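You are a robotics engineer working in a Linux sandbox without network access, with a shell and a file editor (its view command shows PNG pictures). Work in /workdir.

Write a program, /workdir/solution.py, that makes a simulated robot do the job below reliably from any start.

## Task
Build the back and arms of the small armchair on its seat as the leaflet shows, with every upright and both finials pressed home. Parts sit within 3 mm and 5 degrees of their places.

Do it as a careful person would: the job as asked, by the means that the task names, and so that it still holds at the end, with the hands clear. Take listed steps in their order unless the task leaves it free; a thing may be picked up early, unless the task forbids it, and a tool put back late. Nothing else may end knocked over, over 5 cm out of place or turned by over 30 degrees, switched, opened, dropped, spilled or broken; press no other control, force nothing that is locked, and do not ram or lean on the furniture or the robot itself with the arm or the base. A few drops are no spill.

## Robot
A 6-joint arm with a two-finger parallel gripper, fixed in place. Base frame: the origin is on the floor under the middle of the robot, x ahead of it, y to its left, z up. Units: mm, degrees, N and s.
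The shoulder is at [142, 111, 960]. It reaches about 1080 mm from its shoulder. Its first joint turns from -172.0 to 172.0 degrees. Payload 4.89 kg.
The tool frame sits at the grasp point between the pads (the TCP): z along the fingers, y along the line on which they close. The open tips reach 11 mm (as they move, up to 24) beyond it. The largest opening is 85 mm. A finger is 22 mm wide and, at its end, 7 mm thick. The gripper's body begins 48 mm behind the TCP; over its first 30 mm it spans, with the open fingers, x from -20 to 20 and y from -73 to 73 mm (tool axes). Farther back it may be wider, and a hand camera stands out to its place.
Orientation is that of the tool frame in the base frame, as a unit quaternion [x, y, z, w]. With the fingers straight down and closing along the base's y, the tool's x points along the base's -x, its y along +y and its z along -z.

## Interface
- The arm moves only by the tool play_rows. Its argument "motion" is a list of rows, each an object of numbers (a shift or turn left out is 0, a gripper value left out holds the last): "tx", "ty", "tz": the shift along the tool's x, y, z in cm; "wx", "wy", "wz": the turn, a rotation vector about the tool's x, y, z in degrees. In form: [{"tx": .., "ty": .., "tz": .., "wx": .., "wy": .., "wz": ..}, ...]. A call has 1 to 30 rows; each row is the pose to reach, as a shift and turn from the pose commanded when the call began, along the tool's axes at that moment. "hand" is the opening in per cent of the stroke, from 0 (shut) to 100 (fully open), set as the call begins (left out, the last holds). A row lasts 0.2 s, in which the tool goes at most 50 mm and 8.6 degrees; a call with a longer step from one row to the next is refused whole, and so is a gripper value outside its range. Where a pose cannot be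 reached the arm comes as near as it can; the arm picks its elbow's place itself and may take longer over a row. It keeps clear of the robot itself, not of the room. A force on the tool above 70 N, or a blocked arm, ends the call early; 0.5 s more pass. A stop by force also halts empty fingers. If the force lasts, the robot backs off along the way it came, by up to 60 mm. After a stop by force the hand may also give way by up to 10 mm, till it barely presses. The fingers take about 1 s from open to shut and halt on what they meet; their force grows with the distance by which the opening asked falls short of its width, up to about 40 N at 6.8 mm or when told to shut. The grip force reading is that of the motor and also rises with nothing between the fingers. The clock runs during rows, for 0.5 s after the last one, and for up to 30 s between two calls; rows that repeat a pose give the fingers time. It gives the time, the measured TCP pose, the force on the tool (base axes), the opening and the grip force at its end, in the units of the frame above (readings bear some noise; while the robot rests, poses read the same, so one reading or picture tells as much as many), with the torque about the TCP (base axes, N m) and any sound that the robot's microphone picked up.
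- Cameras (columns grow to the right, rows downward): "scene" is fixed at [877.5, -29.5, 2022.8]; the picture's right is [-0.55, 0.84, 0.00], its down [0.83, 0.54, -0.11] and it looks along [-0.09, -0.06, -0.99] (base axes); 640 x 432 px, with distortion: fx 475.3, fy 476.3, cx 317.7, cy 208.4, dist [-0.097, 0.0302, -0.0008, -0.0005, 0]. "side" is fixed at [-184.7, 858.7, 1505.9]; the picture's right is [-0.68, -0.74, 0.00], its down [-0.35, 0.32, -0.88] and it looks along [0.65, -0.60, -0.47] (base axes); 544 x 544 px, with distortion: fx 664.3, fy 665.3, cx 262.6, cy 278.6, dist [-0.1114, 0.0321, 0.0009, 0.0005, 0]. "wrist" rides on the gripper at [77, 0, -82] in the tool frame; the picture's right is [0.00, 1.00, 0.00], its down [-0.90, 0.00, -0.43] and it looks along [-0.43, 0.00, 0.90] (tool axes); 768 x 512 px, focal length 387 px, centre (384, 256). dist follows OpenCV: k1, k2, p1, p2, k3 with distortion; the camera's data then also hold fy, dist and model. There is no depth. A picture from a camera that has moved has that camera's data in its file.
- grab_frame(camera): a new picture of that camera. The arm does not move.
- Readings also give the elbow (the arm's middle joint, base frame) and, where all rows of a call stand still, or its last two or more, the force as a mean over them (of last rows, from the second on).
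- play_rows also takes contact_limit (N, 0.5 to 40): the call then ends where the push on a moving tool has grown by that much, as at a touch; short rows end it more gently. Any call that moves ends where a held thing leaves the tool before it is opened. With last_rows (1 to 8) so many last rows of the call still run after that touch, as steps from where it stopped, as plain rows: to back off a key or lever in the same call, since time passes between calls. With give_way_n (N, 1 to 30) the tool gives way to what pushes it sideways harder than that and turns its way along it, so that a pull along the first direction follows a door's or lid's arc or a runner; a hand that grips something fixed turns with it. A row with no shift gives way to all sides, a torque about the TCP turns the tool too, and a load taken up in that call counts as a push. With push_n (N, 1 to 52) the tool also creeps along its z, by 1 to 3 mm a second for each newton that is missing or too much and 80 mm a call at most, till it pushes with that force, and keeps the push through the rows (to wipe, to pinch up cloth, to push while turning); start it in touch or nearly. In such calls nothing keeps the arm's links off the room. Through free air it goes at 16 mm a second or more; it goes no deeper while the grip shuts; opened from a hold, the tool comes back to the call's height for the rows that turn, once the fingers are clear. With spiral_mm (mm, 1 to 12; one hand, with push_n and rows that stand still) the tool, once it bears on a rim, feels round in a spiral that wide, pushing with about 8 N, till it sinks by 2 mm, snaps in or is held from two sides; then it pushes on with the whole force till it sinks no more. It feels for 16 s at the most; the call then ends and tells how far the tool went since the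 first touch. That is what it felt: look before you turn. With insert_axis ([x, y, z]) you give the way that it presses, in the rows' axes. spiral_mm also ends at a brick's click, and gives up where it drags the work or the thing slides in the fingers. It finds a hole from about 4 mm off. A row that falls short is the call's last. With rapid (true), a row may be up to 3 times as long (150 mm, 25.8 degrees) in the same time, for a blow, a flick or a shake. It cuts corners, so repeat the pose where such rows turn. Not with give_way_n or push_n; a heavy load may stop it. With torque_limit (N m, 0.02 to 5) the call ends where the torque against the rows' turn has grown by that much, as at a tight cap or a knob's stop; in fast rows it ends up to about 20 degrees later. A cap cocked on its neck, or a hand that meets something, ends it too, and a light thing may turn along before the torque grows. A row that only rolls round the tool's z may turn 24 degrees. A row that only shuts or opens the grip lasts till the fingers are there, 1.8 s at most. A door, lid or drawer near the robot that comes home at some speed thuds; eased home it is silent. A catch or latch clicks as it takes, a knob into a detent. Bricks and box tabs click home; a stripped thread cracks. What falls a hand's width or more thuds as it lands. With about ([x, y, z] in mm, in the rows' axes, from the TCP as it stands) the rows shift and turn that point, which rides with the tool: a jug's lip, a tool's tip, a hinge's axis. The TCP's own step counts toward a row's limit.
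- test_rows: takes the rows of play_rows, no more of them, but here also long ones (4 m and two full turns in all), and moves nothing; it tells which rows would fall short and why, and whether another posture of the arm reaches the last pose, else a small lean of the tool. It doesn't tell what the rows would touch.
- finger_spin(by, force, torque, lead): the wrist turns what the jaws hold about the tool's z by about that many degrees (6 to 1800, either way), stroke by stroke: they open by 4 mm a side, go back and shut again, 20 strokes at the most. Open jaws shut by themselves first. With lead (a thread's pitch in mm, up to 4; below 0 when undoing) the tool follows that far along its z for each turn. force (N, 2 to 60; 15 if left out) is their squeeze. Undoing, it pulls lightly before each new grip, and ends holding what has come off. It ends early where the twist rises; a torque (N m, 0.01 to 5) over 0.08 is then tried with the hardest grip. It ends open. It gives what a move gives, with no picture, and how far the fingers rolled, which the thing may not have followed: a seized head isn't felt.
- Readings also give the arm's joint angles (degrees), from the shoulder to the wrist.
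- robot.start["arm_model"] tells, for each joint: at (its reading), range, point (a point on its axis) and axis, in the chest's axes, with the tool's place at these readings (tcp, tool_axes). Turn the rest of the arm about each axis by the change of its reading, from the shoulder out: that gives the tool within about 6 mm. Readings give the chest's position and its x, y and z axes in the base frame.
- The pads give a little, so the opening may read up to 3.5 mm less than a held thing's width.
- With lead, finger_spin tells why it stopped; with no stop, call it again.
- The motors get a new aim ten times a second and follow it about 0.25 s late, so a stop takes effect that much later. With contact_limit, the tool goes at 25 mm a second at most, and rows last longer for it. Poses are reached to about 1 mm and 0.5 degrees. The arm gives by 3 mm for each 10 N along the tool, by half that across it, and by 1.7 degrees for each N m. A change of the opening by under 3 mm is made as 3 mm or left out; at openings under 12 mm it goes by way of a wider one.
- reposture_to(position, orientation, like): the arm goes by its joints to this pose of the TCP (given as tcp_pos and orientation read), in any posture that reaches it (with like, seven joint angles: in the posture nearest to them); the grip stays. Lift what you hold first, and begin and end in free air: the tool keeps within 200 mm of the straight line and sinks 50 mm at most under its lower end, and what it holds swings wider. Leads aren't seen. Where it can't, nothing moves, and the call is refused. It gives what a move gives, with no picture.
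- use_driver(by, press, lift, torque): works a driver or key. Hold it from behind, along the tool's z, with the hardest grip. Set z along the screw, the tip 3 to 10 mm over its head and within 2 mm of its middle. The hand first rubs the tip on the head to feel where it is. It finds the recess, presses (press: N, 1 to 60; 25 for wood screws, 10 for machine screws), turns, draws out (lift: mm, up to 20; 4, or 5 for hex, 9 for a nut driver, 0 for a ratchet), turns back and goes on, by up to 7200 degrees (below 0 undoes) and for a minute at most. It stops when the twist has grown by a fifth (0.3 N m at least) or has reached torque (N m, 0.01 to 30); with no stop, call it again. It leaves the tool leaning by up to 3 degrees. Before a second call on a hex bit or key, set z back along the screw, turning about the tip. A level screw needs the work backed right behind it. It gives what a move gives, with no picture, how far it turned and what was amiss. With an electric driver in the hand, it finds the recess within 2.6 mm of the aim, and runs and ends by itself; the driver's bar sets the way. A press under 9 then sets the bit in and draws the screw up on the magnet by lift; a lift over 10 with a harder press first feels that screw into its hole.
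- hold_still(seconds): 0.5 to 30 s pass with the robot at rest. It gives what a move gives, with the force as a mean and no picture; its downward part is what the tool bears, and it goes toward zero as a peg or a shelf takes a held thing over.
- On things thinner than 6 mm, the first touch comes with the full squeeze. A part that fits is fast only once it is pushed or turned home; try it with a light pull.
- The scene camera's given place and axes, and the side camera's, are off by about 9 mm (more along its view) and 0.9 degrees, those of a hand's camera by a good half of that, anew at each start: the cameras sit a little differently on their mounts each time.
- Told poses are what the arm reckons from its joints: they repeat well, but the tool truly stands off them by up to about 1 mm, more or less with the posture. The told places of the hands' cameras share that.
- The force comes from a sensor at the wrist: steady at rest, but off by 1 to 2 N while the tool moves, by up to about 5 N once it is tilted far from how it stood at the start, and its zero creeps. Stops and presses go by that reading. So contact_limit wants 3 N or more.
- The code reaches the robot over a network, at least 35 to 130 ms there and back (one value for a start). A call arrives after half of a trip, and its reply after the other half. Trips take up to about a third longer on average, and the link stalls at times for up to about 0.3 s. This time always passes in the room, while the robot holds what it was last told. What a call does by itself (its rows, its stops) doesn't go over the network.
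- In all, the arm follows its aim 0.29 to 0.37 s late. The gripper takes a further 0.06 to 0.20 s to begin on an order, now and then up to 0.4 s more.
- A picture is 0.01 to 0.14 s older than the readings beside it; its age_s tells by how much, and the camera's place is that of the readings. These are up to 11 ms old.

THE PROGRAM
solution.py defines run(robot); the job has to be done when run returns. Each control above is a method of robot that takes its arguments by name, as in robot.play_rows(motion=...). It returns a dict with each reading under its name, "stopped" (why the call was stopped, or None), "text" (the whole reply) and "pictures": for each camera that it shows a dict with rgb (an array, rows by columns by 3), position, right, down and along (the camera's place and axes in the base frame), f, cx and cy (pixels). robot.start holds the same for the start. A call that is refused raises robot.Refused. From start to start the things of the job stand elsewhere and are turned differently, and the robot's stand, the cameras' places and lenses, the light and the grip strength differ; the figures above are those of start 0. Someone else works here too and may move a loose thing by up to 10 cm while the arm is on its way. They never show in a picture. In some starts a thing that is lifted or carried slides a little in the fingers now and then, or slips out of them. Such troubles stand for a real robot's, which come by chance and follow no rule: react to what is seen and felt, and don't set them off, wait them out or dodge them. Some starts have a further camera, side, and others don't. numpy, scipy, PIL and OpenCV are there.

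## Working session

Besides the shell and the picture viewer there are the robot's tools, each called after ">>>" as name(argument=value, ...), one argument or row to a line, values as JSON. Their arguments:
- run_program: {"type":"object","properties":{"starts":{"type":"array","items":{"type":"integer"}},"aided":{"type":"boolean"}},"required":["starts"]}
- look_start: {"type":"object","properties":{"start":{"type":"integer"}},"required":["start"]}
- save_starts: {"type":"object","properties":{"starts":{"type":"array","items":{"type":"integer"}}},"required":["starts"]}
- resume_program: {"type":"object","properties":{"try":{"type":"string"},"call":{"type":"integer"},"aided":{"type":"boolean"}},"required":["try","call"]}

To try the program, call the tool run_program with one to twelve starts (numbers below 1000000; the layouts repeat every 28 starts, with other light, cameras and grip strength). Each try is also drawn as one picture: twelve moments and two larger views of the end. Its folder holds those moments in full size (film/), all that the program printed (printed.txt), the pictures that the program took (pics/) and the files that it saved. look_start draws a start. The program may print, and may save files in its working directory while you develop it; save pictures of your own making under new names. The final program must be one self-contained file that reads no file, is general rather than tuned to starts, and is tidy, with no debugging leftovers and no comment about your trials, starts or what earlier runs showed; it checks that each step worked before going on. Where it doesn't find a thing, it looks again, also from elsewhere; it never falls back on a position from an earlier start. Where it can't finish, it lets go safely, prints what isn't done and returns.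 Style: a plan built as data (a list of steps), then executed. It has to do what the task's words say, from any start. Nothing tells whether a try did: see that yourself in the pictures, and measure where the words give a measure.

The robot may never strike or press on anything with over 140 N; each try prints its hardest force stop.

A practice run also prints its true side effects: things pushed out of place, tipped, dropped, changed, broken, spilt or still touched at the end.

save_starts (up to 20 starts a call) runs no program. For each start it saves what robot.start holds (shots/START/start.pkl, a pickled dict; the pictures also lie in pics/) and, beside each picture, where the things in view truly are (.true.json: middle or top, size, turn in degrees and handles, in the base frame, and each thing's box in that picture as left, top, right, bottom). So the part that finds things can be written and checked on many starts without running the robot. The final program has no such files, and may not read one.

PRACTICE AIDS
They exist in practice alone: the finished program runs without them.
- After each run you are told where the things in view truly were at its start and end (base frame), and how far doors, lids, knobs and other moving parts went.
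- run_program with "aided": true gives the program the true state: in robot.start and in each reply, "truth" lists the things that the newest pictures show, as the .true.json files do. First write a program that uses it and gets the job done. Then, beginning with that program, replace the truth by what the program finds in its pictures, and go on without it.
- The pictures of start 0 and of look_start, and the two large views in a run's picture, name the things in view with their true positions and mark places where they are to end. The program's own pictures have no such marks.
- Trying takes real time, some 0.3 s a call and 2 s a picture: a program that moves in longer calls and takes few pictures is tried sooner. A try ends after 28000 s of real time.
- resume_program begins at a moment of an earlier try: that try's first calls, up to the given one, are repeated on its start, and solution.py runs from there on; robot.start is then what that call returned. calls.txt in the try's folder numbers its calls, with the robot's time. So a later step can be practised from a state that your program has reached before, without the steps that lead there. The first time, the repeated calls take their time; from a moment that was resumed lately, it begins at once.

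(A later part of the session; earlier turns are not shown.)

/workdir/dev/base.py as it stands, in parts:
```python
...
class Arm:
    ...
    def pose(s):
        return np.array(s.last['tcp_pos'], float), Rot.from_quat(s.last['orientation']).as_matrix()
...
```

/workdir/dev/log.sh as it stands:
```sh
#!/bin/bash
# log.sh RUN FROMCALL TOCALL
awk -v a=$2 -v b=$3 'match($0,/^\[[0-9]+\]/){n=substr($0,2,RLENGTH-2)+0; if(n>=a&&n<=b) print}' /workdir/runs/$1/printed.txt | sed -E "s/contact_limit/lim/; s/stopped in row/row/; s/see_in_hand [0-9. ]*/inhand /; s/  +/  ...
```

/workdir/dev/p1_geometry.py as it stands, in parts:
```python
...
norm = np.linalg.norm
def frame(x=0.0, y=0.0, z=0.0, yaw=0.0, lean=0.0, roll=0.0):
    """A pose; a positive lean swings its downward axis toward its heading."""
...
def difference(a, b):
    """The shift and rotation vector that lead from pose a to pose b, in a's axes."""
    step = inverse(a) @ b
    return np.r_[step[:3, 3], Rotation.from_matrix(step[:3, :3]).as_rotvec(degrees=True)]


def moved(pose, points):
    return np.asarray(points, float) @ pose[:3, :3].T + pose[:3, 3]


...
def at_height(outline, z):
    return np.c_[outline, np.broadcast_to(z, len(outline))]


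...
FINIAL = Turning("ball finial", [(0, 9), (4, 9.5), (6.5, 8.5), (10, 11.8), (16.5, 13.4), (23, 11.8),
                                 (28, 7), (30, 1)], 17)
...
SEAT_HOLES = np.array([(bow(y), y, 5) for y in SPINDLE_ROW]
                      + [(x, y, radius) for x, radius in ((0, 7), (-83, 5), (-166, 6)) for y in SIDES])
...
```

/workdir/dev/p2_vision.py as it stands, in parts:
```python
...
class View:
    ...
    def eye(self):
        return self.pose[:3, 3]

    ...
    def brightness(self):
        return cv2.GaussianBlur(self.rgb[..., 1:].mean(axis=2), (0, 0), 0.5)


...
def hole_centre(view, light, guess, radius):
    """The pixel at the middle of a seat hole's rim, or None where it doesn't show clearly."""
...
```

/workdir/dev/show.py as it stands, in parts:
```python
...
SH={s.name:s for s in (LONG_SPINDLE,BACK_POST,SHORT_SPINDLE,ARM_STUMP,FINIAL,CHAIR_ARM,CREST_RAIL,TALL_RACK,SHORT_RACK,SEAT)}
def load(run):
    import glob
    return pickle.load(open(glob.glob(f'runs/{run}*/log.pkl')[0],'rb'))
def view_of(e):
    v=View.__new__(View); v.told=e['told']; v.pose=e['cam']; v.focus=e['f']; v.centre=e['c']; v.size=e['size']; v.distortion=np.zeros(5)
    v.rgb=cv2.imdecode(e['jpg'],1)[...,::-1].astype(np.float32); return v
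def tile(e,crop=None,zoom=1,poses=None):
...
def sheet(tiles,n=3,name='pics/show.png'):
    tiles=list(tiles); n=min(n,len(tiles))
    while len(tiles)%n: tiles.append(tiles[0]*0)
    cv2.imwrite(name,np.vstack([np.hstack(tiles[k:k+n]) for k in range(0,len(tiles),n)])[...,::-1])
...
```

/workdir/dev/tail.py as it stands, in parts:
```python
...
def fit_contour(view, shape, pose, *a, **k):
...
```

```bash
cd /workdir; grep -n "=== step [78] " runs/014_start8/printed.txt; dev/log.sh 014_start8 305 360 150 | grep -v "relax"; echo; grep "=== step [34] " runs/014_start4/printed.txt;  dev/log.sh 014_start4 125 160 130 | grep -v relax
```

```text
208:[267] === step 7 press in a back post t=709
239:[304] === step 8 press in a back post t=809
[310] fit#29 locate 0.95 0.95 tall rack moved [0.1 -0. 0. 0. 0. -0.] share 0.95 yaw 6.2 
[311] set_gap<take<fetch hand: 42.4 [666.7 78.2 989.7] F [-0.1 -0.1 -0.5] gap 36.1 0.0 
[313] fit#30 take back post moved [-0.6 -0.3 0. 0. 0. 0.] share 0.95 yaw 15.7 true-fit [0.7 -0.7 -0.2] yaw -84.0 tilt 0
[315] set_gap<take<fetch hand: 0.0 [749.2 193.7 870.] F [-0.3 -1.2 -0.3] gap 23.5 43.4 
[316] shift<take<fetch lim: 6 [749.5 193.7 914.2] F [-0.2 -1.3 -1.7] gap 23.5 43.8 
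[322] fit#31 inhand back post moved [0.6 0.2 0.4 -0.2 -0.7 0.] share 0.83 yaw -38.5 true-fit [0.7 -1.6 -0.2] yaw -138.0 tilt 1
[326] shift<feel_down<enter lim: 5 [794.3 23.4 883.9] F [1.3 -1.3 1.3] gap 23.5 43.6 row 7: touch 
[327] spiral<enter push_n: 9.0, spiral_mm: 4.5 [792.2 19.5 880.4] F [1.3 -1.4 7.9] gap 23.1 44.1 time: 878.0
[328] shift<feel_down<enter lim: 5 [791. 19.2 880.8] F [1.2 -1. 1.1] gap 23.1 43.4 row 4: touch 
[329] spiral<enter push_n: 9.0, spiral_mm: 4.5 [788.3 17.7 877.5] F [1.6 -0.7 7.9] gap 23.1 44.3 time: 896.8
[330] shift<enter [788.3 17.7 895.1] F [0.7 -1.2 -0.5] gap 23.1 43.6 
[331] fit#32 inhand back post moved [-0.5 3.3 6.5 1.3 0. -0.] share 0.78 yaw -38.1 true-fit [0.6 -2.7 -0.] yaw -142.0 tilt 2
[333] shift<touch_off<enter lim: 4 [779.5 34.1 877.5] F [1.5 -1. 1.1] gap 23.1 43.3 row 16: touch 
[334] shift<touch_off<enter [779.1 34.1 889.1] F [1.3 -1.3 -0.2] gap 23.1 43.2 
[335] fit#33 inhand back post moved [0.3 0.2 0. 0.2 -0.2 -0.] share 0.88 yaw -38.5 true-fit [0.8 -2.4 0.2] yaw -143.0 tilt 1
[339] shift<feel_down<enter lim: 5 [793.8 21.9 877.4] F [0.8 -1. 0.8] gap 23.1 43.3 row 7: touch 
[340] spiral<enter push_n: 9.0, spiral_mm: 4.5 [797.8 20.1 874.2] F [1.3 -1.1 7.9] gap 23.1 44.0 time: 932.7
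[341] shift<feel_down<enter lim: 5 [797.7 20.2 874.3] F [1.5 -0.8 0.6] gap 23.1 44.1 row 4: touch 
[342] spiral<enter push_n: 9.0, spiral_mm: 4.5 [800.9 16.8 871.2] F [1.6 -1. 7.8] gap 23.1 43.8 time: 951.3
[343] shift<enter [800. 15.4 888.2] F [1.2 -1.3 0.1] gap 23.1 43.8 
[344] fit#34 inhand back post moved [-6.9 -1.8 3.3 -0.7 3.2 0.] share 0.60 yaw -38.6 true-fit [2.5 -3. 3.1] yaw -142.0 tilt 6
[348] shift<touch_off<enter lim: 4 [779.4 34.1 871.7] F [1.7 -1.3 1.7] gap 23.1 43.6 row 18: touch 
[349] shift<touch_off<enter [779.4 33.9 883.4] F [0.7 -1.1 -0.2] gap 23.1 44.1 
[350] fit#35 inhand back post moved [-2.7 0. 0. -0. 1.3 0.] share 0.90 yaw -38.1 true-fit [1.6 -3. 0.1] yaw -142.0 tilt 4
[352] shift<feel_down<enter lim: 5 [794.6 22.6 871.1] F [1.7 -0.9 1.2] gap 23.1 43.5 row 7: touch 
[353] spiral<enter push_n: 9.0, spiral_mm: 4.5 [794.7 19.2 868.3] F [1.6 -1.2 8.1] gap 23.1 43.3 time: 988.2
[354] shift<feel_down<enter lim: 5 [794.6 19.6 868.4] F [1.2 -0.8 1.3] gap 23.1 43.7 row 4: touch 
[355] spiral<enter push_n: 9.0, spiral_mm: 4.5 [790.4 19.3 866.9] F [1.8 -0.9 8.1] gap 22.9 43.7 time: 1007.0
[356] shift<enter [790.8 19.3 882.1] F [1. -1.2 -0.1] gap 22.9 43.9 
[356] TROUBLE the back post doesnt go into its place in enter<carry_out<_carry2

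[94] === step 3 press in a long spindle t=271
[145] === step 4 press in a long spindle t=405
[125] shift<press [871.9 -88.7 846.7] F [-5.5 4.2 18.7] gap 14.8 25.6 
[126] shift<press [872.1 -88.6 843.9] F [-6.8 4.4 18.4] gap 14.8 25.9 
[129] set_gap<let_go hand: 30.6 [871. -88.2 843.] F [-1.6 2.1 -0.8] gap 26.5 0.0 
[131] set_gap<tamp hand: 0.0 [848. -135.1 896.9] F [-1.3 2. -0.9] gap 0.0 18.9 
[137] shift<tamp lim: 5 [871.3 -84.9 1004.8] F [-0.8 0.4 0.2] gap 0.0 18.9 
[138] shift<tamp lim: 5 [871.2 -84.8 1003.8] F [-0.7 0.2 1.5] gap 0.0 19.0 row 4: touch 
[139] shift<press<tamp [871.5 -84.9 1003.8] F [-1.1 0.1 6.] gap 0.0 19.0 
[140] shift<press<tamp [872. -85. 1003.8] F [-0.9 0.1 9.5] gap 0.0 15.8 
[141] shift<press<tamp [872. -84.5 1003.5] F [-1. -0.2 12.4] gap 0.0 16.0 
[142] shift<press<tamp [871.8 -84.9 999.7] F [-0.3 -0.7 10.5] gap 0.0 16.4 snap 
[145] shift<tamp [871.1 -84.4 1044.4] F [-0.8 -0.2 0.5] gap 0.0 19.2 
[145] === step 4 press in a long spindle t=405
[147] fit#18 locate 0.80 0.80 tall rack moved [-0. 0. 0. 0. 0. 0.] share 0.80 yaw -1.9 
[148] set_gap<take<fetch hand: 30.6 [749.4 101.6 1021.1] F [-0.3 0.4 -0.9] gap 26.0 0.0 
[154] fit#19 take long spindle moved [-0.5 -0.7 0. 0. 0. -0.] share 0.96 yaw 19.2 true-fit [1.1 -0.2 0.9] yaw -92.0 tilt 0
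[158] set_gap<take<fetch hand: 0.0 [723. 230.9 852.9] F [-1.9 1.3 2.] gap 14.5 26.0 
[159] shift<take<fetch lim: 6 [723. 230.8 897.7] F [-2.5 1. 0.5] gap 14.5 25.6 
```

```bash
cd /workdir; cat > dev/multi.py <<'P'
"""multi.py [cX0,Y0,X1,Y1,ZOOM] RUN:i RUN:i ..."""
import sys; a=sys.argv[1:]; __name__='x'; exec(open('dev/show.py').read())
crop,zoom=None,1
if a[0].startswith('c'): *crop,zoom=map(int,a[0][1:].split(',')); a=a[1:]
sheet([tile(load(x.split(':')[0]+'/')[int(x.split(':')[1])],crop,zoom) for x in a],3 if not crop else max(1,1800//((crop[2]-crop[0])*zoom)))
P
sed -i "s#glob.glob(f'runs/{run}\*/log.pkl')#glob.glob(f'runs/{run}*log.pkl')#" dev/show.py; python dev/multi.py 014_start0:55 014_start7:54 014_start3:53 014_start15:54 014_start3:45 014_start7:44 014_start4:26 014_start8:23 014_start11:64
```

```text
(no output)
```

View /workdir/pics/show.png

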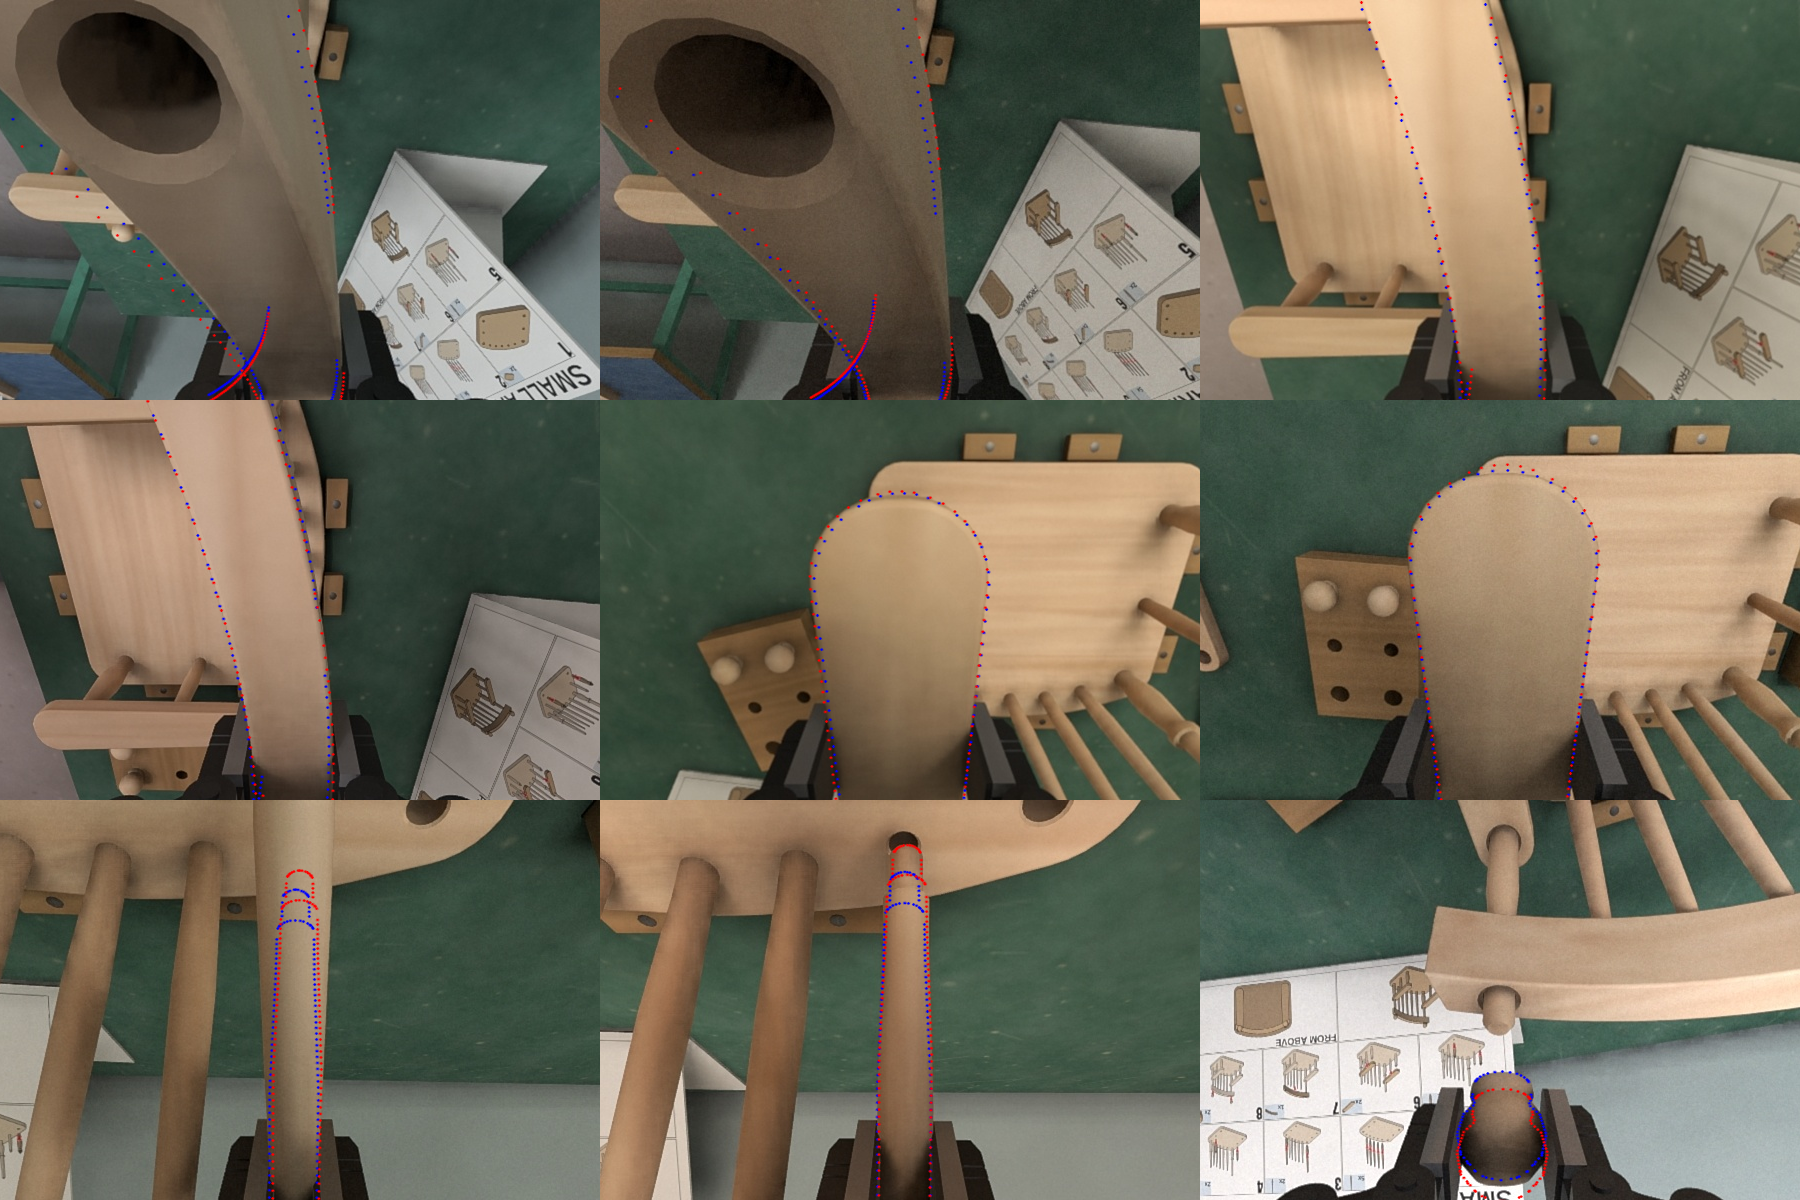

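```bash
cd /workdir; dev/log.sh 014_start4 214 231 150; sed -n '221,232p' runs/014_start4/calls.txt | cut -c1-260; ls runs/014_start4 runs/014_start4/film; dev/log.sh 014_start8 204 222 150;  sed -n '211,219p' runs/014_start8/calls.txt | cut -c1-160
```

```text
[217] fit#24 locate 0.85 0.85 tall rack moved [-0.1 -0.1 0. 0. 0. -0.] share 0.85 yaw -2.0 
[218] set_gap<take<fetch hand: 30.6 [750. 122.9 988.6] F [-0.8 0.6 -1.] gap 26.5 0.1 
[220] fit#25 take long spindle moved [-0.5 -0.4 0. 0. 0. 0.] share 0.98 yaw 17.7 true-fit [1.5 -0.5 0.9] yaw -92.0 tilt 0
[224] set_gap<take<fetch hand: 0.0 [778.1 228.7 852.6] F [-2.2 0.9 0.4] gap 14.5 25.8 
[225] shift<take<fetch lim: 6 [778.1 228.8 898.] F [-1.4 1.5 1.2] gap 14.5 26.2 
[231] TROUBLE the long spindle doesnt show in the fingers in see_in_hand<outer<enter
[231] fit#26 inhand long spindle moved [-1.1 1.4 -7.8 0.3 0.5 0.] share 0.35 yaw 2.0 true-fit [7.3 -36.2 -33.1] yaw -107.0 tilt 1
221 593.2 s play_rows
222 594.7 s play_rows
223 596.2 s play_rows
224 598.9 s play_rows
225 603.4 s play_rows
226 605.0 s play_rows
227 608.1 s play_rows
228 610.9 s play_rows
229 614.0 s play_rows
230 615.5 s play_rows
231 615.5 s grab_frame
runs/014_start4:
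calls.txt
film
film.png
log.pkl
pics
printed.txt
solution.py
states.pkl

runs/014_start4/film:
00_0s.png
01_29s.png
02_56s.png
03_92s.png
04_117s.png
05_158s.png
06_198s.png
07_247s.png
08_309s.png
09_402s.png
10_505s.png
11_616s.png
[204] === step 6 press in a long spindle t=523
[210] fit#20 locate 0.86 0.86 tall rack moved [-0.1 -0. 0. 0. 0. 0.] share 0.86 yaw 6.3 
[211] set_gap<take<fetch hand: 30.6 [666.8 78.5 989.1] F [-0.5 -0.3 -1.] gap 25.5 0.1 
[213] fit#21 take long spindle moved [-0.5 -0.4 0. 0. 0. 0.] share 0.88 yaw 16.5 true-fit [1.3 -0.8 0.3] yaw -84.0 tilt 0
[215] set_gap<take<fetch hand: 0.0 [693.6 187.7 853.8] F [-0.4 -1.6 -0.6] gap 14.3 43.9 
[216] shift<take<fetch lim: 6 [693.5 187.9 898.2] F [-0.3 -1.3 -1.2] gap 14.3 43.4 
[222] fit#22 inhand long spindle moved [0.8 0.1 -0.1 -0.5 -0.8 0.] share 0.98 yaw -2.0 true-fit [0.7 -1.4 0.2] yaw -102.0 tilt 1
211 539.0 s play_rows
212 544.5 s play_rows
213 544.6 s grab_frame
214 549.2 s play_rows
215 551.7 s play_rows
216 556.2 s play_rows
217 557.9 s play_rows
218 559.5 s play_rows
219 562.6 s play_rows
```

```bash
cd /workdir; dev/log.sh 014_start8 222 238 150; echo; grep "=== step [56]" runs/014_start22/printed.txt; dev/log.sh 014_start22 190 215 150 | head -24; python - <<'P'
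import cv2,numpy as np
a=cv2.imread('/workdir/runs/014_start4/film/11_616s.png'); print(a.shape); cv2.imwrite('/workdir/pics/show.png',a)
P
```

```text
[222] fit#22 inhand long spindle moved [0.8 0.1 -0.1 -0.5 -0.8 0.] share 0.98 yaw -2.0 true-fit [0.7 -1.4 0.2] yaw -102.0 tilt 1
[226] shift<feel_down<enter lim: 5 [808. -24.4 868.1] F [0.5 -1.5 0.] gap 14.3 43.7 row 7: touch 
[227] spiral<enter push_n: 9.0, spiral_mm: 4.5 [811.2 -26.8 864.7] F [0.7 -1.2 7.1] gap 14.3 43.9 time: 591.3
[228] shift<feel_down<enter lim: 5 [810.2 -27.9 865.2] F [1. -0.5 1.6] gap 14.3 43.9 row 4: touch 
[229] spiral<enter push_n: 9.0, spiral_mm: 4.5 [812.1 -25.2 862.8] F [0.6 -1.7 7.3] gap 14.3 44.0 time: 610.0
[230] shift<enter [812.5 -23.7 879.4] F [0. -1.6 -0.6] gap 14.3 44.0 
[231] fit#23 inhand long spindle moved [-1.9 0.9 -9.9 0.4 0.8 -0.] share 0.73 yaw -1.0 true-fit [6.7 -1.2 13.8] yaw -102.0 tilt 11
[235] shift<touch_off<enter lim: 4 [790.2 -23.6 862.7] F [-0.2 -1.5 3.] gap 14.3 43.7 row 29: touch 
[236] shift<touch_off<enter [790. -23.2 874.8] F [0.1 -1.9 -0.7] gap 14.3 44.1 
[237] fit#24 inhand long spindle moved [-14.9 -0.2 1.1 -0.1 8.5 0.] share 0.96 yaw -2.0 true-fit [4.2 -1.7 -1.6] yaw -103.0 tilt 11

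[178] === step 5 press in a long spindle t=468
[243] === step 6 press in a long spindle t=665
[194] fit#18 inhand long spindle moved [1.2 -0.3 0.3 -0.2 -1. -0.] share 0.91 yaw 53.8 true-fit [1.3 0.9 0.6] yaw -45.0 tilt 1
[196] shift<touch_off<enter lim: 4 [898.9 -195.1 867.4] F [1. -1.3 -1.3] gap 14.0 34.5 row 16: touch 
[197] shift<touch_off<enter [899. -194.9 878.8] F [-0.8 -0.7 -2.5] gap 14.0 34.8 
[198] fit#19 inhand long spindle moved [0.8 -0.1 -0.1 0.1 -1.2 0.] share 0.93 yaw 53.2 true-fit [2.1 2.6 1.3] yaw -46.0 tilt 1
[200] shift<feel_down<enter lim: 5 [910.5 -179.2 867.2] F [0.6 -1.4 -1.9] gap 14.0 34.5 row 8: touch 
[201] spiral<enter push_n: 9.0, spiral_mm: 4.5 [908.2 -174. 864.5] F [0.3 -0.1 5.3] gap 14.3 35.1 time: 541.9
[202] shift<feel_down<enter lim: 5 [908.6 -174.2 864.4] F [0.3 -0.5 0.] gap 14.3 35.1 row 4: touch 
[203] spiral<enter push_n: 9.0, spiral_mm: 4.5 [910.6 -169.5 861.8] F [0.4 -0.8 5.4] gap 14.3 35.1 time: 560.6
[204] shift<enter [911. -169.2 878.4] F [0.1 -1.1 -2.9] gap 14.3 34.2 
[205] fit#20 inhand long spindle moved [-5.9 0.1 0.8 0. 3. -0.] share 0.89 yaw 53.4 true-fit [3.9 4.7 5.1] yaw -47.0 tilt 9
[207] shift<touch_off<enter lim: 4 [900.4 -193.2 861.9] F [0.3 -0.6 -1.] gap 14.3 35.5 row 21: touch 
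[208] shift<touch_off<enter [900.3 -193.3 874.1] F [0.3 -1. -3.1] gap 14.3 35.4 
[209] fit#21 inhand long spindle moved [-5. 0.6 0.1 0.1 3.3 -0.] share 0.96 yaw 53.2 true-fit [3.4 3.7 0.5] yaw -47.0 tilt 6
[213] shift<feel_down<enter lim: 5 [910.8 -178.9 860.1] F [-0.1 -0.8 -3.] gap 14.3 34.6 row 7: touch 
[214] spiral<enter push_n: 9.0, spiral_mm: 4.5 [911.2 -174.6 847.4] F [-0.1 -1.8 4.6] gap 14.3 35.5 time: 598.5
[215] shift<feel_down<enter lim: 5 [911.1 -174.8 847.4] F [-1.2 -3.5 -0.8] gap 14.3 34.9 row 4: touch 
(400, 640, 3)
```

View /workdir/pics/show.png

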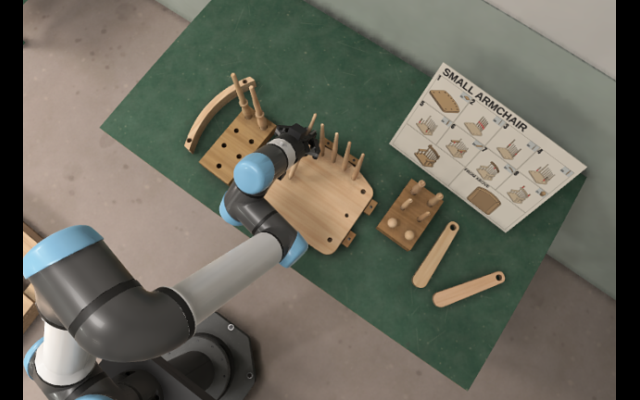

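```bash
cd /workdir; dev/log.sh 014_start4 20 42 150 | grep -v "find \(tall\|short\|chair\)"| head -14; echo; dev/log.sh 014_start6 22 50 150 | grep -v "find \(tall\|short\)" | head -14; echo; dev/log.sh 014_start3 545 566 140 | head -16; cat > /tmp/t2.py <<'P'
import sys; __name__='x'; exec(open('dev/show.py').read())
import re
np.set_printoptions(suppress=True,precision=1,linewidth=200)
def on_level(v,px,z):
    d=v.pose[:3,:3]@np.r_[(px-v.centre)/v.focus,1]; return v.eye+d*(z-v.eye[2])/d[2]
for r in (0,3,6,8,9,15,22):
    L=load(f'014_start{r}/'); S=pickle.load(open(f'runs/014_start{r}/states.pkl','rb')); seat=np.array(S[2]['chair'][1]); out=[]; prev=''
    for i,e in enumerate(L):
        sh=SH[e['shape']]
        if e['who'].startswith('see') and prev=='take' and isinstance(sh,Turning) and sh is not FINIAL:
            v=view_of(e); H=moved(seat,at_height(SEAT_HOLES[:,:2],22)); k=np.argmin(norm(H[:,:2]-e['pose'][:2,3],axis=1))
            p=hole_centre(v,v.brightness(),H[k],SEAT_HOLES[k,2])
            t,s=fit_contour(v,sh,e['pose'],[0.7,0.7,0,0.5,1.5,0.3],10,about=frame(z=sh.held_at))
            R=e['pose'][:3,:3]
            out.append(f"{'None' if p is None else ((on_level(v,p,H[k,2])-H[k])@R)[:2]}{difference(e['pose'],t)[:2]}".replace(' ',',').replace('[,','[').replace(',,',',').replace(',]',']'))
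        prev=e['who']
    print(r,*out)
P
python /tmp/t2.py
```

```text
[21] fit#1 locate 0.90 0.91 short rack moved [-0.7 -0.6 -0.9 0. 0. 0.2] share 0.90 yaw -1.8 
[23] fit#2 locate 0.94 0.59 chair arm moved [-0.6 -4.9 -0.9 0. 0. -0.4] share 0.94 yaw -36.4 true-fit [1.8 -0.1 0.9] yaw -126.0 tilt 0
[25] fit#3 locate 0.93 0.57 chair arm moved [-1.6 -1.7 -0.9 0. 0. 0.1] share 0.93 yaw 0.1 true-fit [1.5 0.9 0.9] yaw -90.0 tilt 0
[27] fit#4 locate 0.97 0.11 crest rail moved [-1.1 0. -0.9 0. 0. 1.] share 0.97 yaw -177.0 true-fit [0.9 -0.6 0.9] yaw 93.0 tilt 0
[28] set_gap<take<move_aside hand: 47.1 [906.7 63.2 992.4] F [-1.5 0.5 1.1] gap 40.0 0.1 
[31] fit#5 take crest rail moved [-1.1 -0. 0. 0. 0. 0.] share 0.02 yaw -177.0 true-fit [-12.2 88.3 0.9] yaw 95.0 tilt 0
[31] TROUBLE the crest rail isnt where it was in take<move_aside<lay_ready
[34] find crest rail [980. 152. 740. -176. -0. 0.] 0.84 true-fit [2. 4.6 0.] yaw 95.0 tilt 0
[37] fit#6 locate 0.75 0.75 tall rack moved [-5. 3.8 -0.9 0. 0. 0.1] share 0.75 yaw -1.9 
[39] fit#7 locate 0.90 0.90 short rack moved [-0.7 -0.3 -0.9 0. 0. 0.2] share 0.90 yaw -1.8 
[41] fit#8 locate 0.95 0.61 chair arm moved [-0.7 -4.7 -0.9 0. 0. -0.4] share 0.95 yaw -36.4 true-fit [1.9 -0.2 0.9] yaw -126.0 tilt 0

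[22] fit#1 locate 0.78 0.76 short rack moved [-1.2 5. -0.9 0. 0. 0.] share 0.78 yaw 6.0 
[24] fit#2 locate 0.92 0.54 chair arm moved [8.5 -0.6 -0.9 0. 0. 0.] share 0.92 yaw 132.0 true-fit [0.8 0.3 0.9] yaw 42.0 tilt 0
[26] fit#3 locate 0.91 0.54 chair arm moved [-2.2 5.2 -0.9 0. 0. 0.3] share 0.91 yaw -5.7 true-fit [1. 1.8 0.9] yaw -96.0 tilt 0
[29] fit#4 locate 0.95 0.06 crest rail moved [0.6 1.6 -0.9 0. 0. -0.5] share 0.95 yaw 83.5 true-fit [-0.4 0.3 0.9] yaw -6.0 tilt 0
[30] set_gap<take<move_aside hand: 55.3 [669.9 198. 1025.3] F [-0.2 0.5 1.2] gap 47.2 0.0 
[37] fit#5 take chair arm moved [-0.1 0.4 0. 0. 0. -0.] share 0.94 yaw 132.0 true-fit [1. 0.6 0.9] yaw 42.0 tilt 0
[39] set_gap<take<move_aside hand: 0.0 [811.9 -609.6 766.1] F [-1.3 0.4 -0.5] gap 0.0 20.1 
[39] TROUBLE the fingers missed the chair arm in take<move_aside<lay_ready
[40] set_gap<recover hand: 11.8 [811.9 -609.6 766.1] F [-1.4 0.2 -0.7] gap 9.9 0.1 
[43] find chair arm [692. -572. 740. 132. -0. 0.] 0.93 true-fit [-2.4 6. 0.] yaw 41.0 tilt 0
[43] find chair arm [868. -504. 740. -4. -0. 0.] 0.92 true-fit [-2.4 7.8 0.] yaw -96.0 tilt 0
[43] find crest rail [704. 292. 740. 84. -0. 0.] 0.73 true-fit [0.2 3.1 0.] yaw -6.0 tilt 0
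[46] fit#6 locate 0.77 0.77 tall rack moved [-2.8 2.3 -0.9 0. 0. -0.1] share 0.77 yaw 3.9 
[49] fit#7 locate 0.76 0.77 short rack moved [-3.2 7.1 -0.9 0. 0. 0.] share 0.76 yaw 6.0 

[545] set_gap<take<fetch hand: 0.0 [748.2 437.4 774.2] F [0.6 0.3 1.4] gap 20.8 34.3 
[546] shift<take<fetch lim: 6 [748.2 437.5 818.7] F [0.9 0.3 -1.5] gap 20.8 35.1 
[552] fit#53 inhand crest rail moved [0.8 -2.8 2.1 -1.4 0.1 -0.1] share 0.91 yaw 0.1 true-fit [-1.2 1.7 -0.9] yaw -90.0 tilt 0
[555] shift<feel_down<enter lim: 5 [772.8 -48.6 1042.8] F [1. -0.7 0.9] gap 20.8 35.0 row 10: touch 
[556] spiral<enter push_n: 9.0, spiral_mm: 4.5 [769.1 -46.9 1010.7] F [1.4 -0.5 5.5] gap 20.8 35.0 row 3: it sank and bears again, or is hel
[557] shift<feel_down<enter lim: 5 [769.2 -46.9 1010.7] F [1. -0.3 1.7] gap 20.8 34.7 row 4: touch 
[558] spiral<enter push_n: 9.0, spiral_mm: 4.5 [770. -50. 1010.2] F [1.1 -0.4 6.9] gap 20.8 34.8 time: 1455.4
[559] shift<enter [769.9 -49.9 1061.] F [1. -0.1 -1.2] gap 20.8 34.4 
[560] fit#54 inhand crest rail moved [0.1 -1.5 0.3 0.3 0. 0.1] share 0.86 yaw 0.2 true-fit [-1.1 3.7 -1.8] yaw -90.0 tilt 1
[562] shift<feel_down<enter lim: 5 [772.5 -47.1 1014.3] F [0.4 0.5 0.1] gap 20.8 34.5 
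[563] shift<feel_down<enter lim: 5 [772.5 -47.6 1010.6] F [0.6 0.1 0.9] gap 20.8 35.2 row 6: touch 
[564] spiral<enter push_n: 9.0, spiral_mm: 4.5 [773.2 -49.4 1010.] F [0.4 -1. 6.8] gap 20.8 34.3 time: 1488.3
[565] shift<feel_down<enter lim: 5 [773.2 -48.9 1010.] F [1.2 0. 1.5] gap 20.8 34.6 row 4: touch 
[566] spiral<enter push_n: 9.0, spiral_mm: 4.5 [773.2 -52.4 1010.] F [0.8 0.2 6.9] gap 20.8 34.4 time: 1506.9
0 None[0.2,-0.8] None[0.1,-0.9] None[1.2,-0.3] None[0.4,-1.] None[0.7,-0.9] None[1.3,-0.9] None[0.3,-0.2] None[-0.1,-0.1] None[0.,0.] None[-0.,-0.7] None[0.1,-1.]
3 None[-0.,,0.2] None[0.,-0.] None[1.4,-0.8] None[0.6,-0.5] None[0.5,-0.2] None[0.8,-0.5] None[0.7,-0.8] None[-0.1,0.6] None[-0.1,-0.1] None[0.,-0.5] None[0.5,-0.4]
6 [-0.,,0.6][1.1,0.2] None[1.2,-0.5] [-0.8,1.4][0.6,0.7] [0.3,2.][1.3,0.2] None[0.2,1.4] None[0.5,0.3]
8 None[-2.1,1.1] None[0.2,1.3] None[1.1,0.3] None[1.3,0.7] None[0.6,0.1] None[0.5,-1.] None[0.9,0.3]
9 None[-3.5,-0.8] None[0.8,-0.1] [1.6,-0.7][1.1,-0.8] None[1.8,-1.] None[0.9,-0.6] None[-3.3,-0.1] None[1.3,-1.5] None[0.2,-0.1] None[0.2,-0.5] None[1.4,-1.] None[-1.6,-0.8]
15 [-0.1,0.4][-0.3,-0.7] None[0.8,1.2] None[-3.2,0.] [1.7,-0.4][-0.9,0.5] None[1.1,-0.5] None[1.1,-1.6] None[0.7,-0.1] [1.,0.9][0.3,0.2] None[0.3,-0.1] [1.1,1.1][0.7,-0.2] None[0.1,-0.]
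22 [-0.1,0.4][0.8,0.] [0.,0.5][1.6,0.6] [-0.1,1.5][0.2,-0.4] None[1.6,-0.3] [-0.5,1.3][0.5,-0.4] None[1.2,-0.4] None[0.3,-0.5] None[1.2,1.] [-0.4,1.1][0.9,0.4] [0.1,1.4][0.4,0.5] [0.1,1.1][1.3,0.4]
```

```bash
cd /workdir; ls; ls dev; wc -l dev/p*.py; cat dev/build.sh
```

```text
dev
pics
runs
shots
solution.py
start0
ba1.py
base.py
build.sh
coarse.py
he0.npy
log.sh
mock.py
multi.py
outl.py
p1_geometry.py
p2_vision.py
p3_motion.py
p4_job.py
prof.py
prof2.py
rect.py
res.py
resume.sh
shapefit.py
show.py
steps.py
t_col.py
t_scene.py
t_survey.py
tail.py
x_drag.py
x_sp.py
  252 dev/p1_geometry.py
  295 dev/p2_vision.py
  243 dev/p3_motion.py
  506 dev/p4_job.py
   16 dev/prof.py
   24 dev/prof2.py
 1336 total
#!/bin/bash
cd /workdir
python - "$@" <<'P'
import sys
parts=[open(f'dev/{n}.py').read().strip('\n') for n in ('p1_geometry','p2_vision','p3_motion','p4_job')]
text='\n\n\n'.join(parts)+'\n'
for extra in sys.argv[1:]:
    text+=open(f'dev/{extra}.py').read()
open('solution.py','w').write(text)
compile(text,'solution.py','exec')
P
```

```bash
cd /workdir; cat dev/p1_geometry.py
```

```text
"""Builds the back and arms of the small armchair on its seat, in the leaflet's order.

The fixed camera finds things roughly; the wrist camera, calibrated on the seat's holes, finds them
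exactly, both where they lie and in the fingers. Units: mm, degrees, N. Poses are 4x4 matrices.
"""
from dataclasses import dataclass, field
from functools import lru_cache
from itertools import product, takewhile

import cv2
import numpy as np
from scipy.ndimage import gaussian_filter1d, map_coordinates
from scipy.optimize import least_squares
from scipy.spatial.transform import Rotation


class Trouble(Exception):
    """A step did not work out, but may if tried again."""


class DeadEnd(Exception):
    """The job can't be taken further."""


# ---------------------------------------------------------------- frames

UP = np.array([0.0, 0.0, 1.0])
FINGERS_DOWN = np.diag([-1.0, 1.0, -1.0, 1.0])
inverse = np.linalg.inv
norm = np.linalg.norm


def frame(x=0.0, y=0.0, z=0.0, yaw=0.0, lean=0.0, roll=0.0):
    """A pose; a positive lean swings its downward axis toward its heading."""
    pose = np.eye(4)
    if yaw or lean or roll:
        pose[:3, :3] = Rotation.from_euler("ZYX", [yaw, -lean, roll], degrees=True).as_matrix()
    pose[:3, 3] = x, y, z
    return pose


def coordinates(pose):
    """The arguments of frame() that give this pose."""
    yaw, pitch, roll = Rotation.from_matrix(pose[:3, :3]).as_euler("ZYX", degrees=True)
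    return np.array([*pose[:3, 3], yaw, -pitch, roll])


def nudge(step):
    """The pose of a shift and a rotation vector."""
    pose = np.eye(4)
    pose[:3, :3] = Rotation.from_rotvec(step[3:], degrees=True).as_matrix()
    pose[:3, 3] = step[:3]
    return pose


def difference(a, b):
    """The shift and rotation vector that lead from pose a to pose b, in a's axes."""
    step = inverse(a) @ b
    return np.r_[step[:3, 3], Rotation.from_matrix(step[:3, :3]).as_rotvec(degrees=True)]


def moved(pose, points):
    return np.asarray(points, float) @ pose[:3, :3].T + pose[:3, 3]


def raised(pose, height):
    return frame(z=height) @ pose


def unit(vectors):
    return vectors / norm(vectors, axis=-1, keepdims=True)


def wrapped(angle):
    return (angle + 180) % 360 - 180


def arc(x, y, radius, first=0, last=360, count=12):
    angles = np.radians(np.linspace(first, last, count, endpoint=last - first < 360))
    return np.c_[x + radius * np.cos(angles), y + radius * np.sin(angles)]


def at_height(outline, z):
    return np.c_[outline, np.broadcast_to(z, len(outline))]


def mirrored(half):
    return np.vstack([half, half[::-1] * [1, -1]])


def rectangle(x, y, length, width):
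    return np.array([[1, 1], [-1, 1], [-1, -1], [1, -1]]) * [length / 2, width / 2] + [x, y]


# ---------------------------------------------------------------- the kit

class Board:
    """A flat part: an anticlockwise outline, raised from z = 0 to its height."""

    def __init__(self, name, outline, height, bevel=0.0, convex_pieces=None):
        self.name, self.height, self.bevel = name, height, bevel
        self.pieces = [self.solid(piece, height) for piece in convex_pieces or [outline]]
        sides = np.roll(outline, -1, axis=0) - outline
        lengths = norm(sides, axis=1)
        marks = np.arange(1.0, lengths.sum(), 3.0)
        index = np.searchsorted(np.cumsum(lengths), marks)
        back = (np.cumsum(lengths)[index] - marks)[:, None]
        along = unit(sides[index])
        self.rim = outline[index] + sides[index] - back * along
        self.outward = at_height(along[:, ::-1] * [1, -1], 0)
        self.points = at_height(self.rim, 0)
        self.centre = np.r_[self.rim.mean(axis=0), height / 2]

    @staticmethod
    def solid(outline, height):
        return np.vstack([at_height(outline, 0), at_height(outline, height)])

    def silhouette(self, eye):
        """Points on the contour as seen from the eye, and their outward directions."""
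        side_shows = np.sum((eye[:2] - self.rim) * self.outward[:, :2], axis=1) > 0
        return at_height(self.rim, np.where(side_shows, self.bevel, self.height - self.bevel)), self.outward


class Turning:
    """A turned part: (height, radius) pairs from its foot up, and the height it is held at."""

    def __init__(self, name, profile, held_at):
        self.name, self.held_at = name, held_at
        self.profile = np.array(profile, float)
        self.height = self.profile[-1, 0]
        rings = [at_height(arc(0, 0, radius), z) for z, radius in profile]
        self.pieces = [np.vstack(pair) for pair in zip(rings, rings[1:])]
        self.points = np.vstack(rings)
        self.centre = self.height / 2 * UP
        marks = np.arange(3, self.height - 3, min(2.0, self.height / 30))
        self.marks = marks[(np.abs(self.radius(marks + 6) - self.radius(marks - 2)) < 1.6) | (self.height < 50)]
        shoulders = [z for (below, inner), (z, outer) in zip(profile, profile[1:]) if z - below < 1 and outer > inner]
        self.ends = [(z, sign, np.vstack([at_height(arc(0, 0, self.radius(z - sign * step), count=72), z - sign * step)
                                          for step in (0, 0.8, 1.7, 3, 5, 8, 12)]))
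                     for z, sign in [(0, -1), (self.height, 1)] + [(z, -1) for z in shoulders]]

    def radius(self, z):
        return np.interp(z, *self.profile.T)

    def silhouette(self, eye):
        """Points on the contour as seen from the eye, and their outward directions."""
        side = np.cross(unit(-eye * [1, 1, 0]), UP)
        points = [np.outer(sign * self.radius(self.marks), side) + np.outer(self.marks, UP) for sign in (-1, 1)]
        outward = [np.tile(sign * side, (len(self.marks), 1)) for sign in (-1, 1)]
        for z, sign, skin in self.ends:
            sight = unit(z * UP - eye)
            fan = arc(0, 0, 1, -60, 60, 15) @ [sign * unit(UP - sight * sight[2]), side]
            seen = (skin - eye) / ((skin - eye) @ sight)[:, None]
            points.append(skin[np.argmax(seen @ fan.T, axis=0)])
            outward.append(fan)
        return np.vstack(points), np.vstack(outward)


def bow(y):
    """How far the chair's back curves out behind the line of its posts."""
    return 26 * (1 - (y / 120) ** 2)


def bowed(y, offset):
    return np.c_[bow(y) + offset, y]


def rail_outline(y):
    return np.vstack([bowed(y, 10.3), bowed(y, -10.3)[::-1]])


def tenon(radius, shoulder):
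    return [(0, radius - 1.7), (1.7, radius), (HOLE_DEPTH, radius), (HOLE_DEPTH + 0.1, shoulder)]


HOLE_DEPTH = 16
LONG_SPINDLE = Turning("long spindle", tenon(4.95, 6.6) + [(33, 6.6), (75, 7.5), (205, 4), (228, 4), (230, 2.5)], 100)
BACK_POST = Turning("back post", tenon(6.95, 10.4) + [(23, 10.4), (28, 9.2), (48, 12), (63, 12.8), (106, 8.9), (113, 12.1),
                                                      (121, 12.1), (121.1, 8), (182, 8), (212, 6), (269, 6), (271, 5)], 116)
SHORT_SPINDLE = Turning("short spindle", tenon(4.95, 6.6) + [(29, 6.6), (58, 7.5), (121, 6), (121.1, 4), (130, 4),
                                                             (132, 2.5)], 100)
ARM_STUMP = Turning("arm stump", tenon(5.95, 9) + [(23, 9), (27, 8), (46, 10.6), (60, 11.1), (103, 8), (115, 9), (121, 9),
                                                   (121.1, 5), (130, 5), (132, 3.5)], 100)
FINIAL = Turning("ball finial", [(0, 9), (4, 9.5), (6.5, 8.5), (10, 11.8), (16.5, 13.4), (23, 11.8),
                                 (28, 7), (30, 1)], 17)
CHAIR_ARM = Board("chair arm", mirrored(np.vstack([arc(0.8, 0.1, 16.3, 0, 89), arc(-174.4, 0.1, 20.3, 89, 180)])), 18, 1.5)
RAIL_STATIONS = np.linspace(-141.5, 141.5, 25)
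CREST_RAIL = Board("crest rail", rail_outline(RAIL_STATIONS), 42, 1,
                   [rail_outline(RAIL_STATIONS[i:i + 3]) for i in range(0, 24, 2)])
TALL_RACK = Board("tall rack", rectangle(0, 0, 220, 110), 36)
SHORT_RACK = Board("short rack", rectangle(0, 0, 170, 110), 36)
SEAT = Board("seat", mirrored(np.vstack([bowed(np.linspace(0.1, 120, 9), 26), arc(-2, 120, 29, 25, 90),
                                         arc(-174, 119, 30, 90, 180)])), 22)
SEAT.pieces += [Board.solid(cleat * [1, sign], 14) for sign in (-1, 1) for cleat in (
    rectangle(-26, 158, 44, 18), rectangle(-133, 158, 44, 18), rectangle(59, 43, 18, 44), rectangle(-213, 43, 18, 44))]
LEAFLET = Board("leaflet", rectangle(0, 0, 174, 420), 277)
LEAFLET.pieces = [at_height(rectangle(x, 0, 14.5, 420), 1.6 * (rectangle(x, 0, 14.5, 420)[:, 0] + 87))
                  for x in np.linspace(-80, 80, 12)]

# What each rack holds, as (shape, x, y, z) in the rack's frame.
STOCK = {
    TALL_RACK: [(LONG_SPINDLE, -84, 0, 8)] + [(shape, x, y, 8) for shape, x in (
        (LONG_SPINDLE, -28), (LONG_SPINDLE, 28), (BACK_POST, 84)) for y in (-28, 28)],
    SHORT_RACK: [(shape, x, y, z) for shape, x, z in (
        (FINIAL, -56, 36), (SHORT_SPINDLE, 0, 8), (ARM_STUMP, 56, 8)) for y in (-28, 28)],
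}

# The seat's frame lies on the table midway between the posts, x toward the back.
FOOT = SEAT.height - HOLE_DEPTH
SIDES = (-120, 120)
SPINDLE_ROW = (-76, -38, 0, 38, 76)
SEAT_HOLES = np.array([(bow(y), y, 5) for y in SPINDLE_ROW]
                      + [(x, y, radius) for x, radius in ((0, 7), (-83, 5), (-166, 6)) for y in SIDES])
POST_TOP = FOOT + BACK_POST.height
ARM_LEVEL = FOOT + 121
RAIL_LEVEL = FOOT + 216
FINIAL_LEVEL = POST_TOP - 12
TABLE_HEIGHT = 740
NOWHERE = frame(-3000)


@dataclass(eq=False)
class Thing:
    """Something on the table; its pose is relative to its carrier, if it has one."""
    shape: object
    pose: np.ndarray = field(default_factory=lambda: NOWHERE)
    carrier: object = None
    load: list = field(default_factory=list)

    @property
    def place(self):
        return self.pose if self.carrier is None else self.carrier.place @ self.pose

    def put(self, pose, carrier=None):
        if self.carrier is not None:
            self.carrier.load.remove(self)
        self.pose, self.carrier = pose, carrier
        if carrier is not None:
            carrier.load.append(self)

    def pieces(self):
        """Its convex pieces and those of its load, in its own frame."""
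        return self.shape.pieces + [moved(part.pose, piece) for part in self.load for piece in part.pieces()]


def stocked_rack(shape):
    rack = Thing(shape)
    for part, x, y, z in STOCK[shape]:
        Thing(part).put(frame(x, y, z), rack)
    return rack
```

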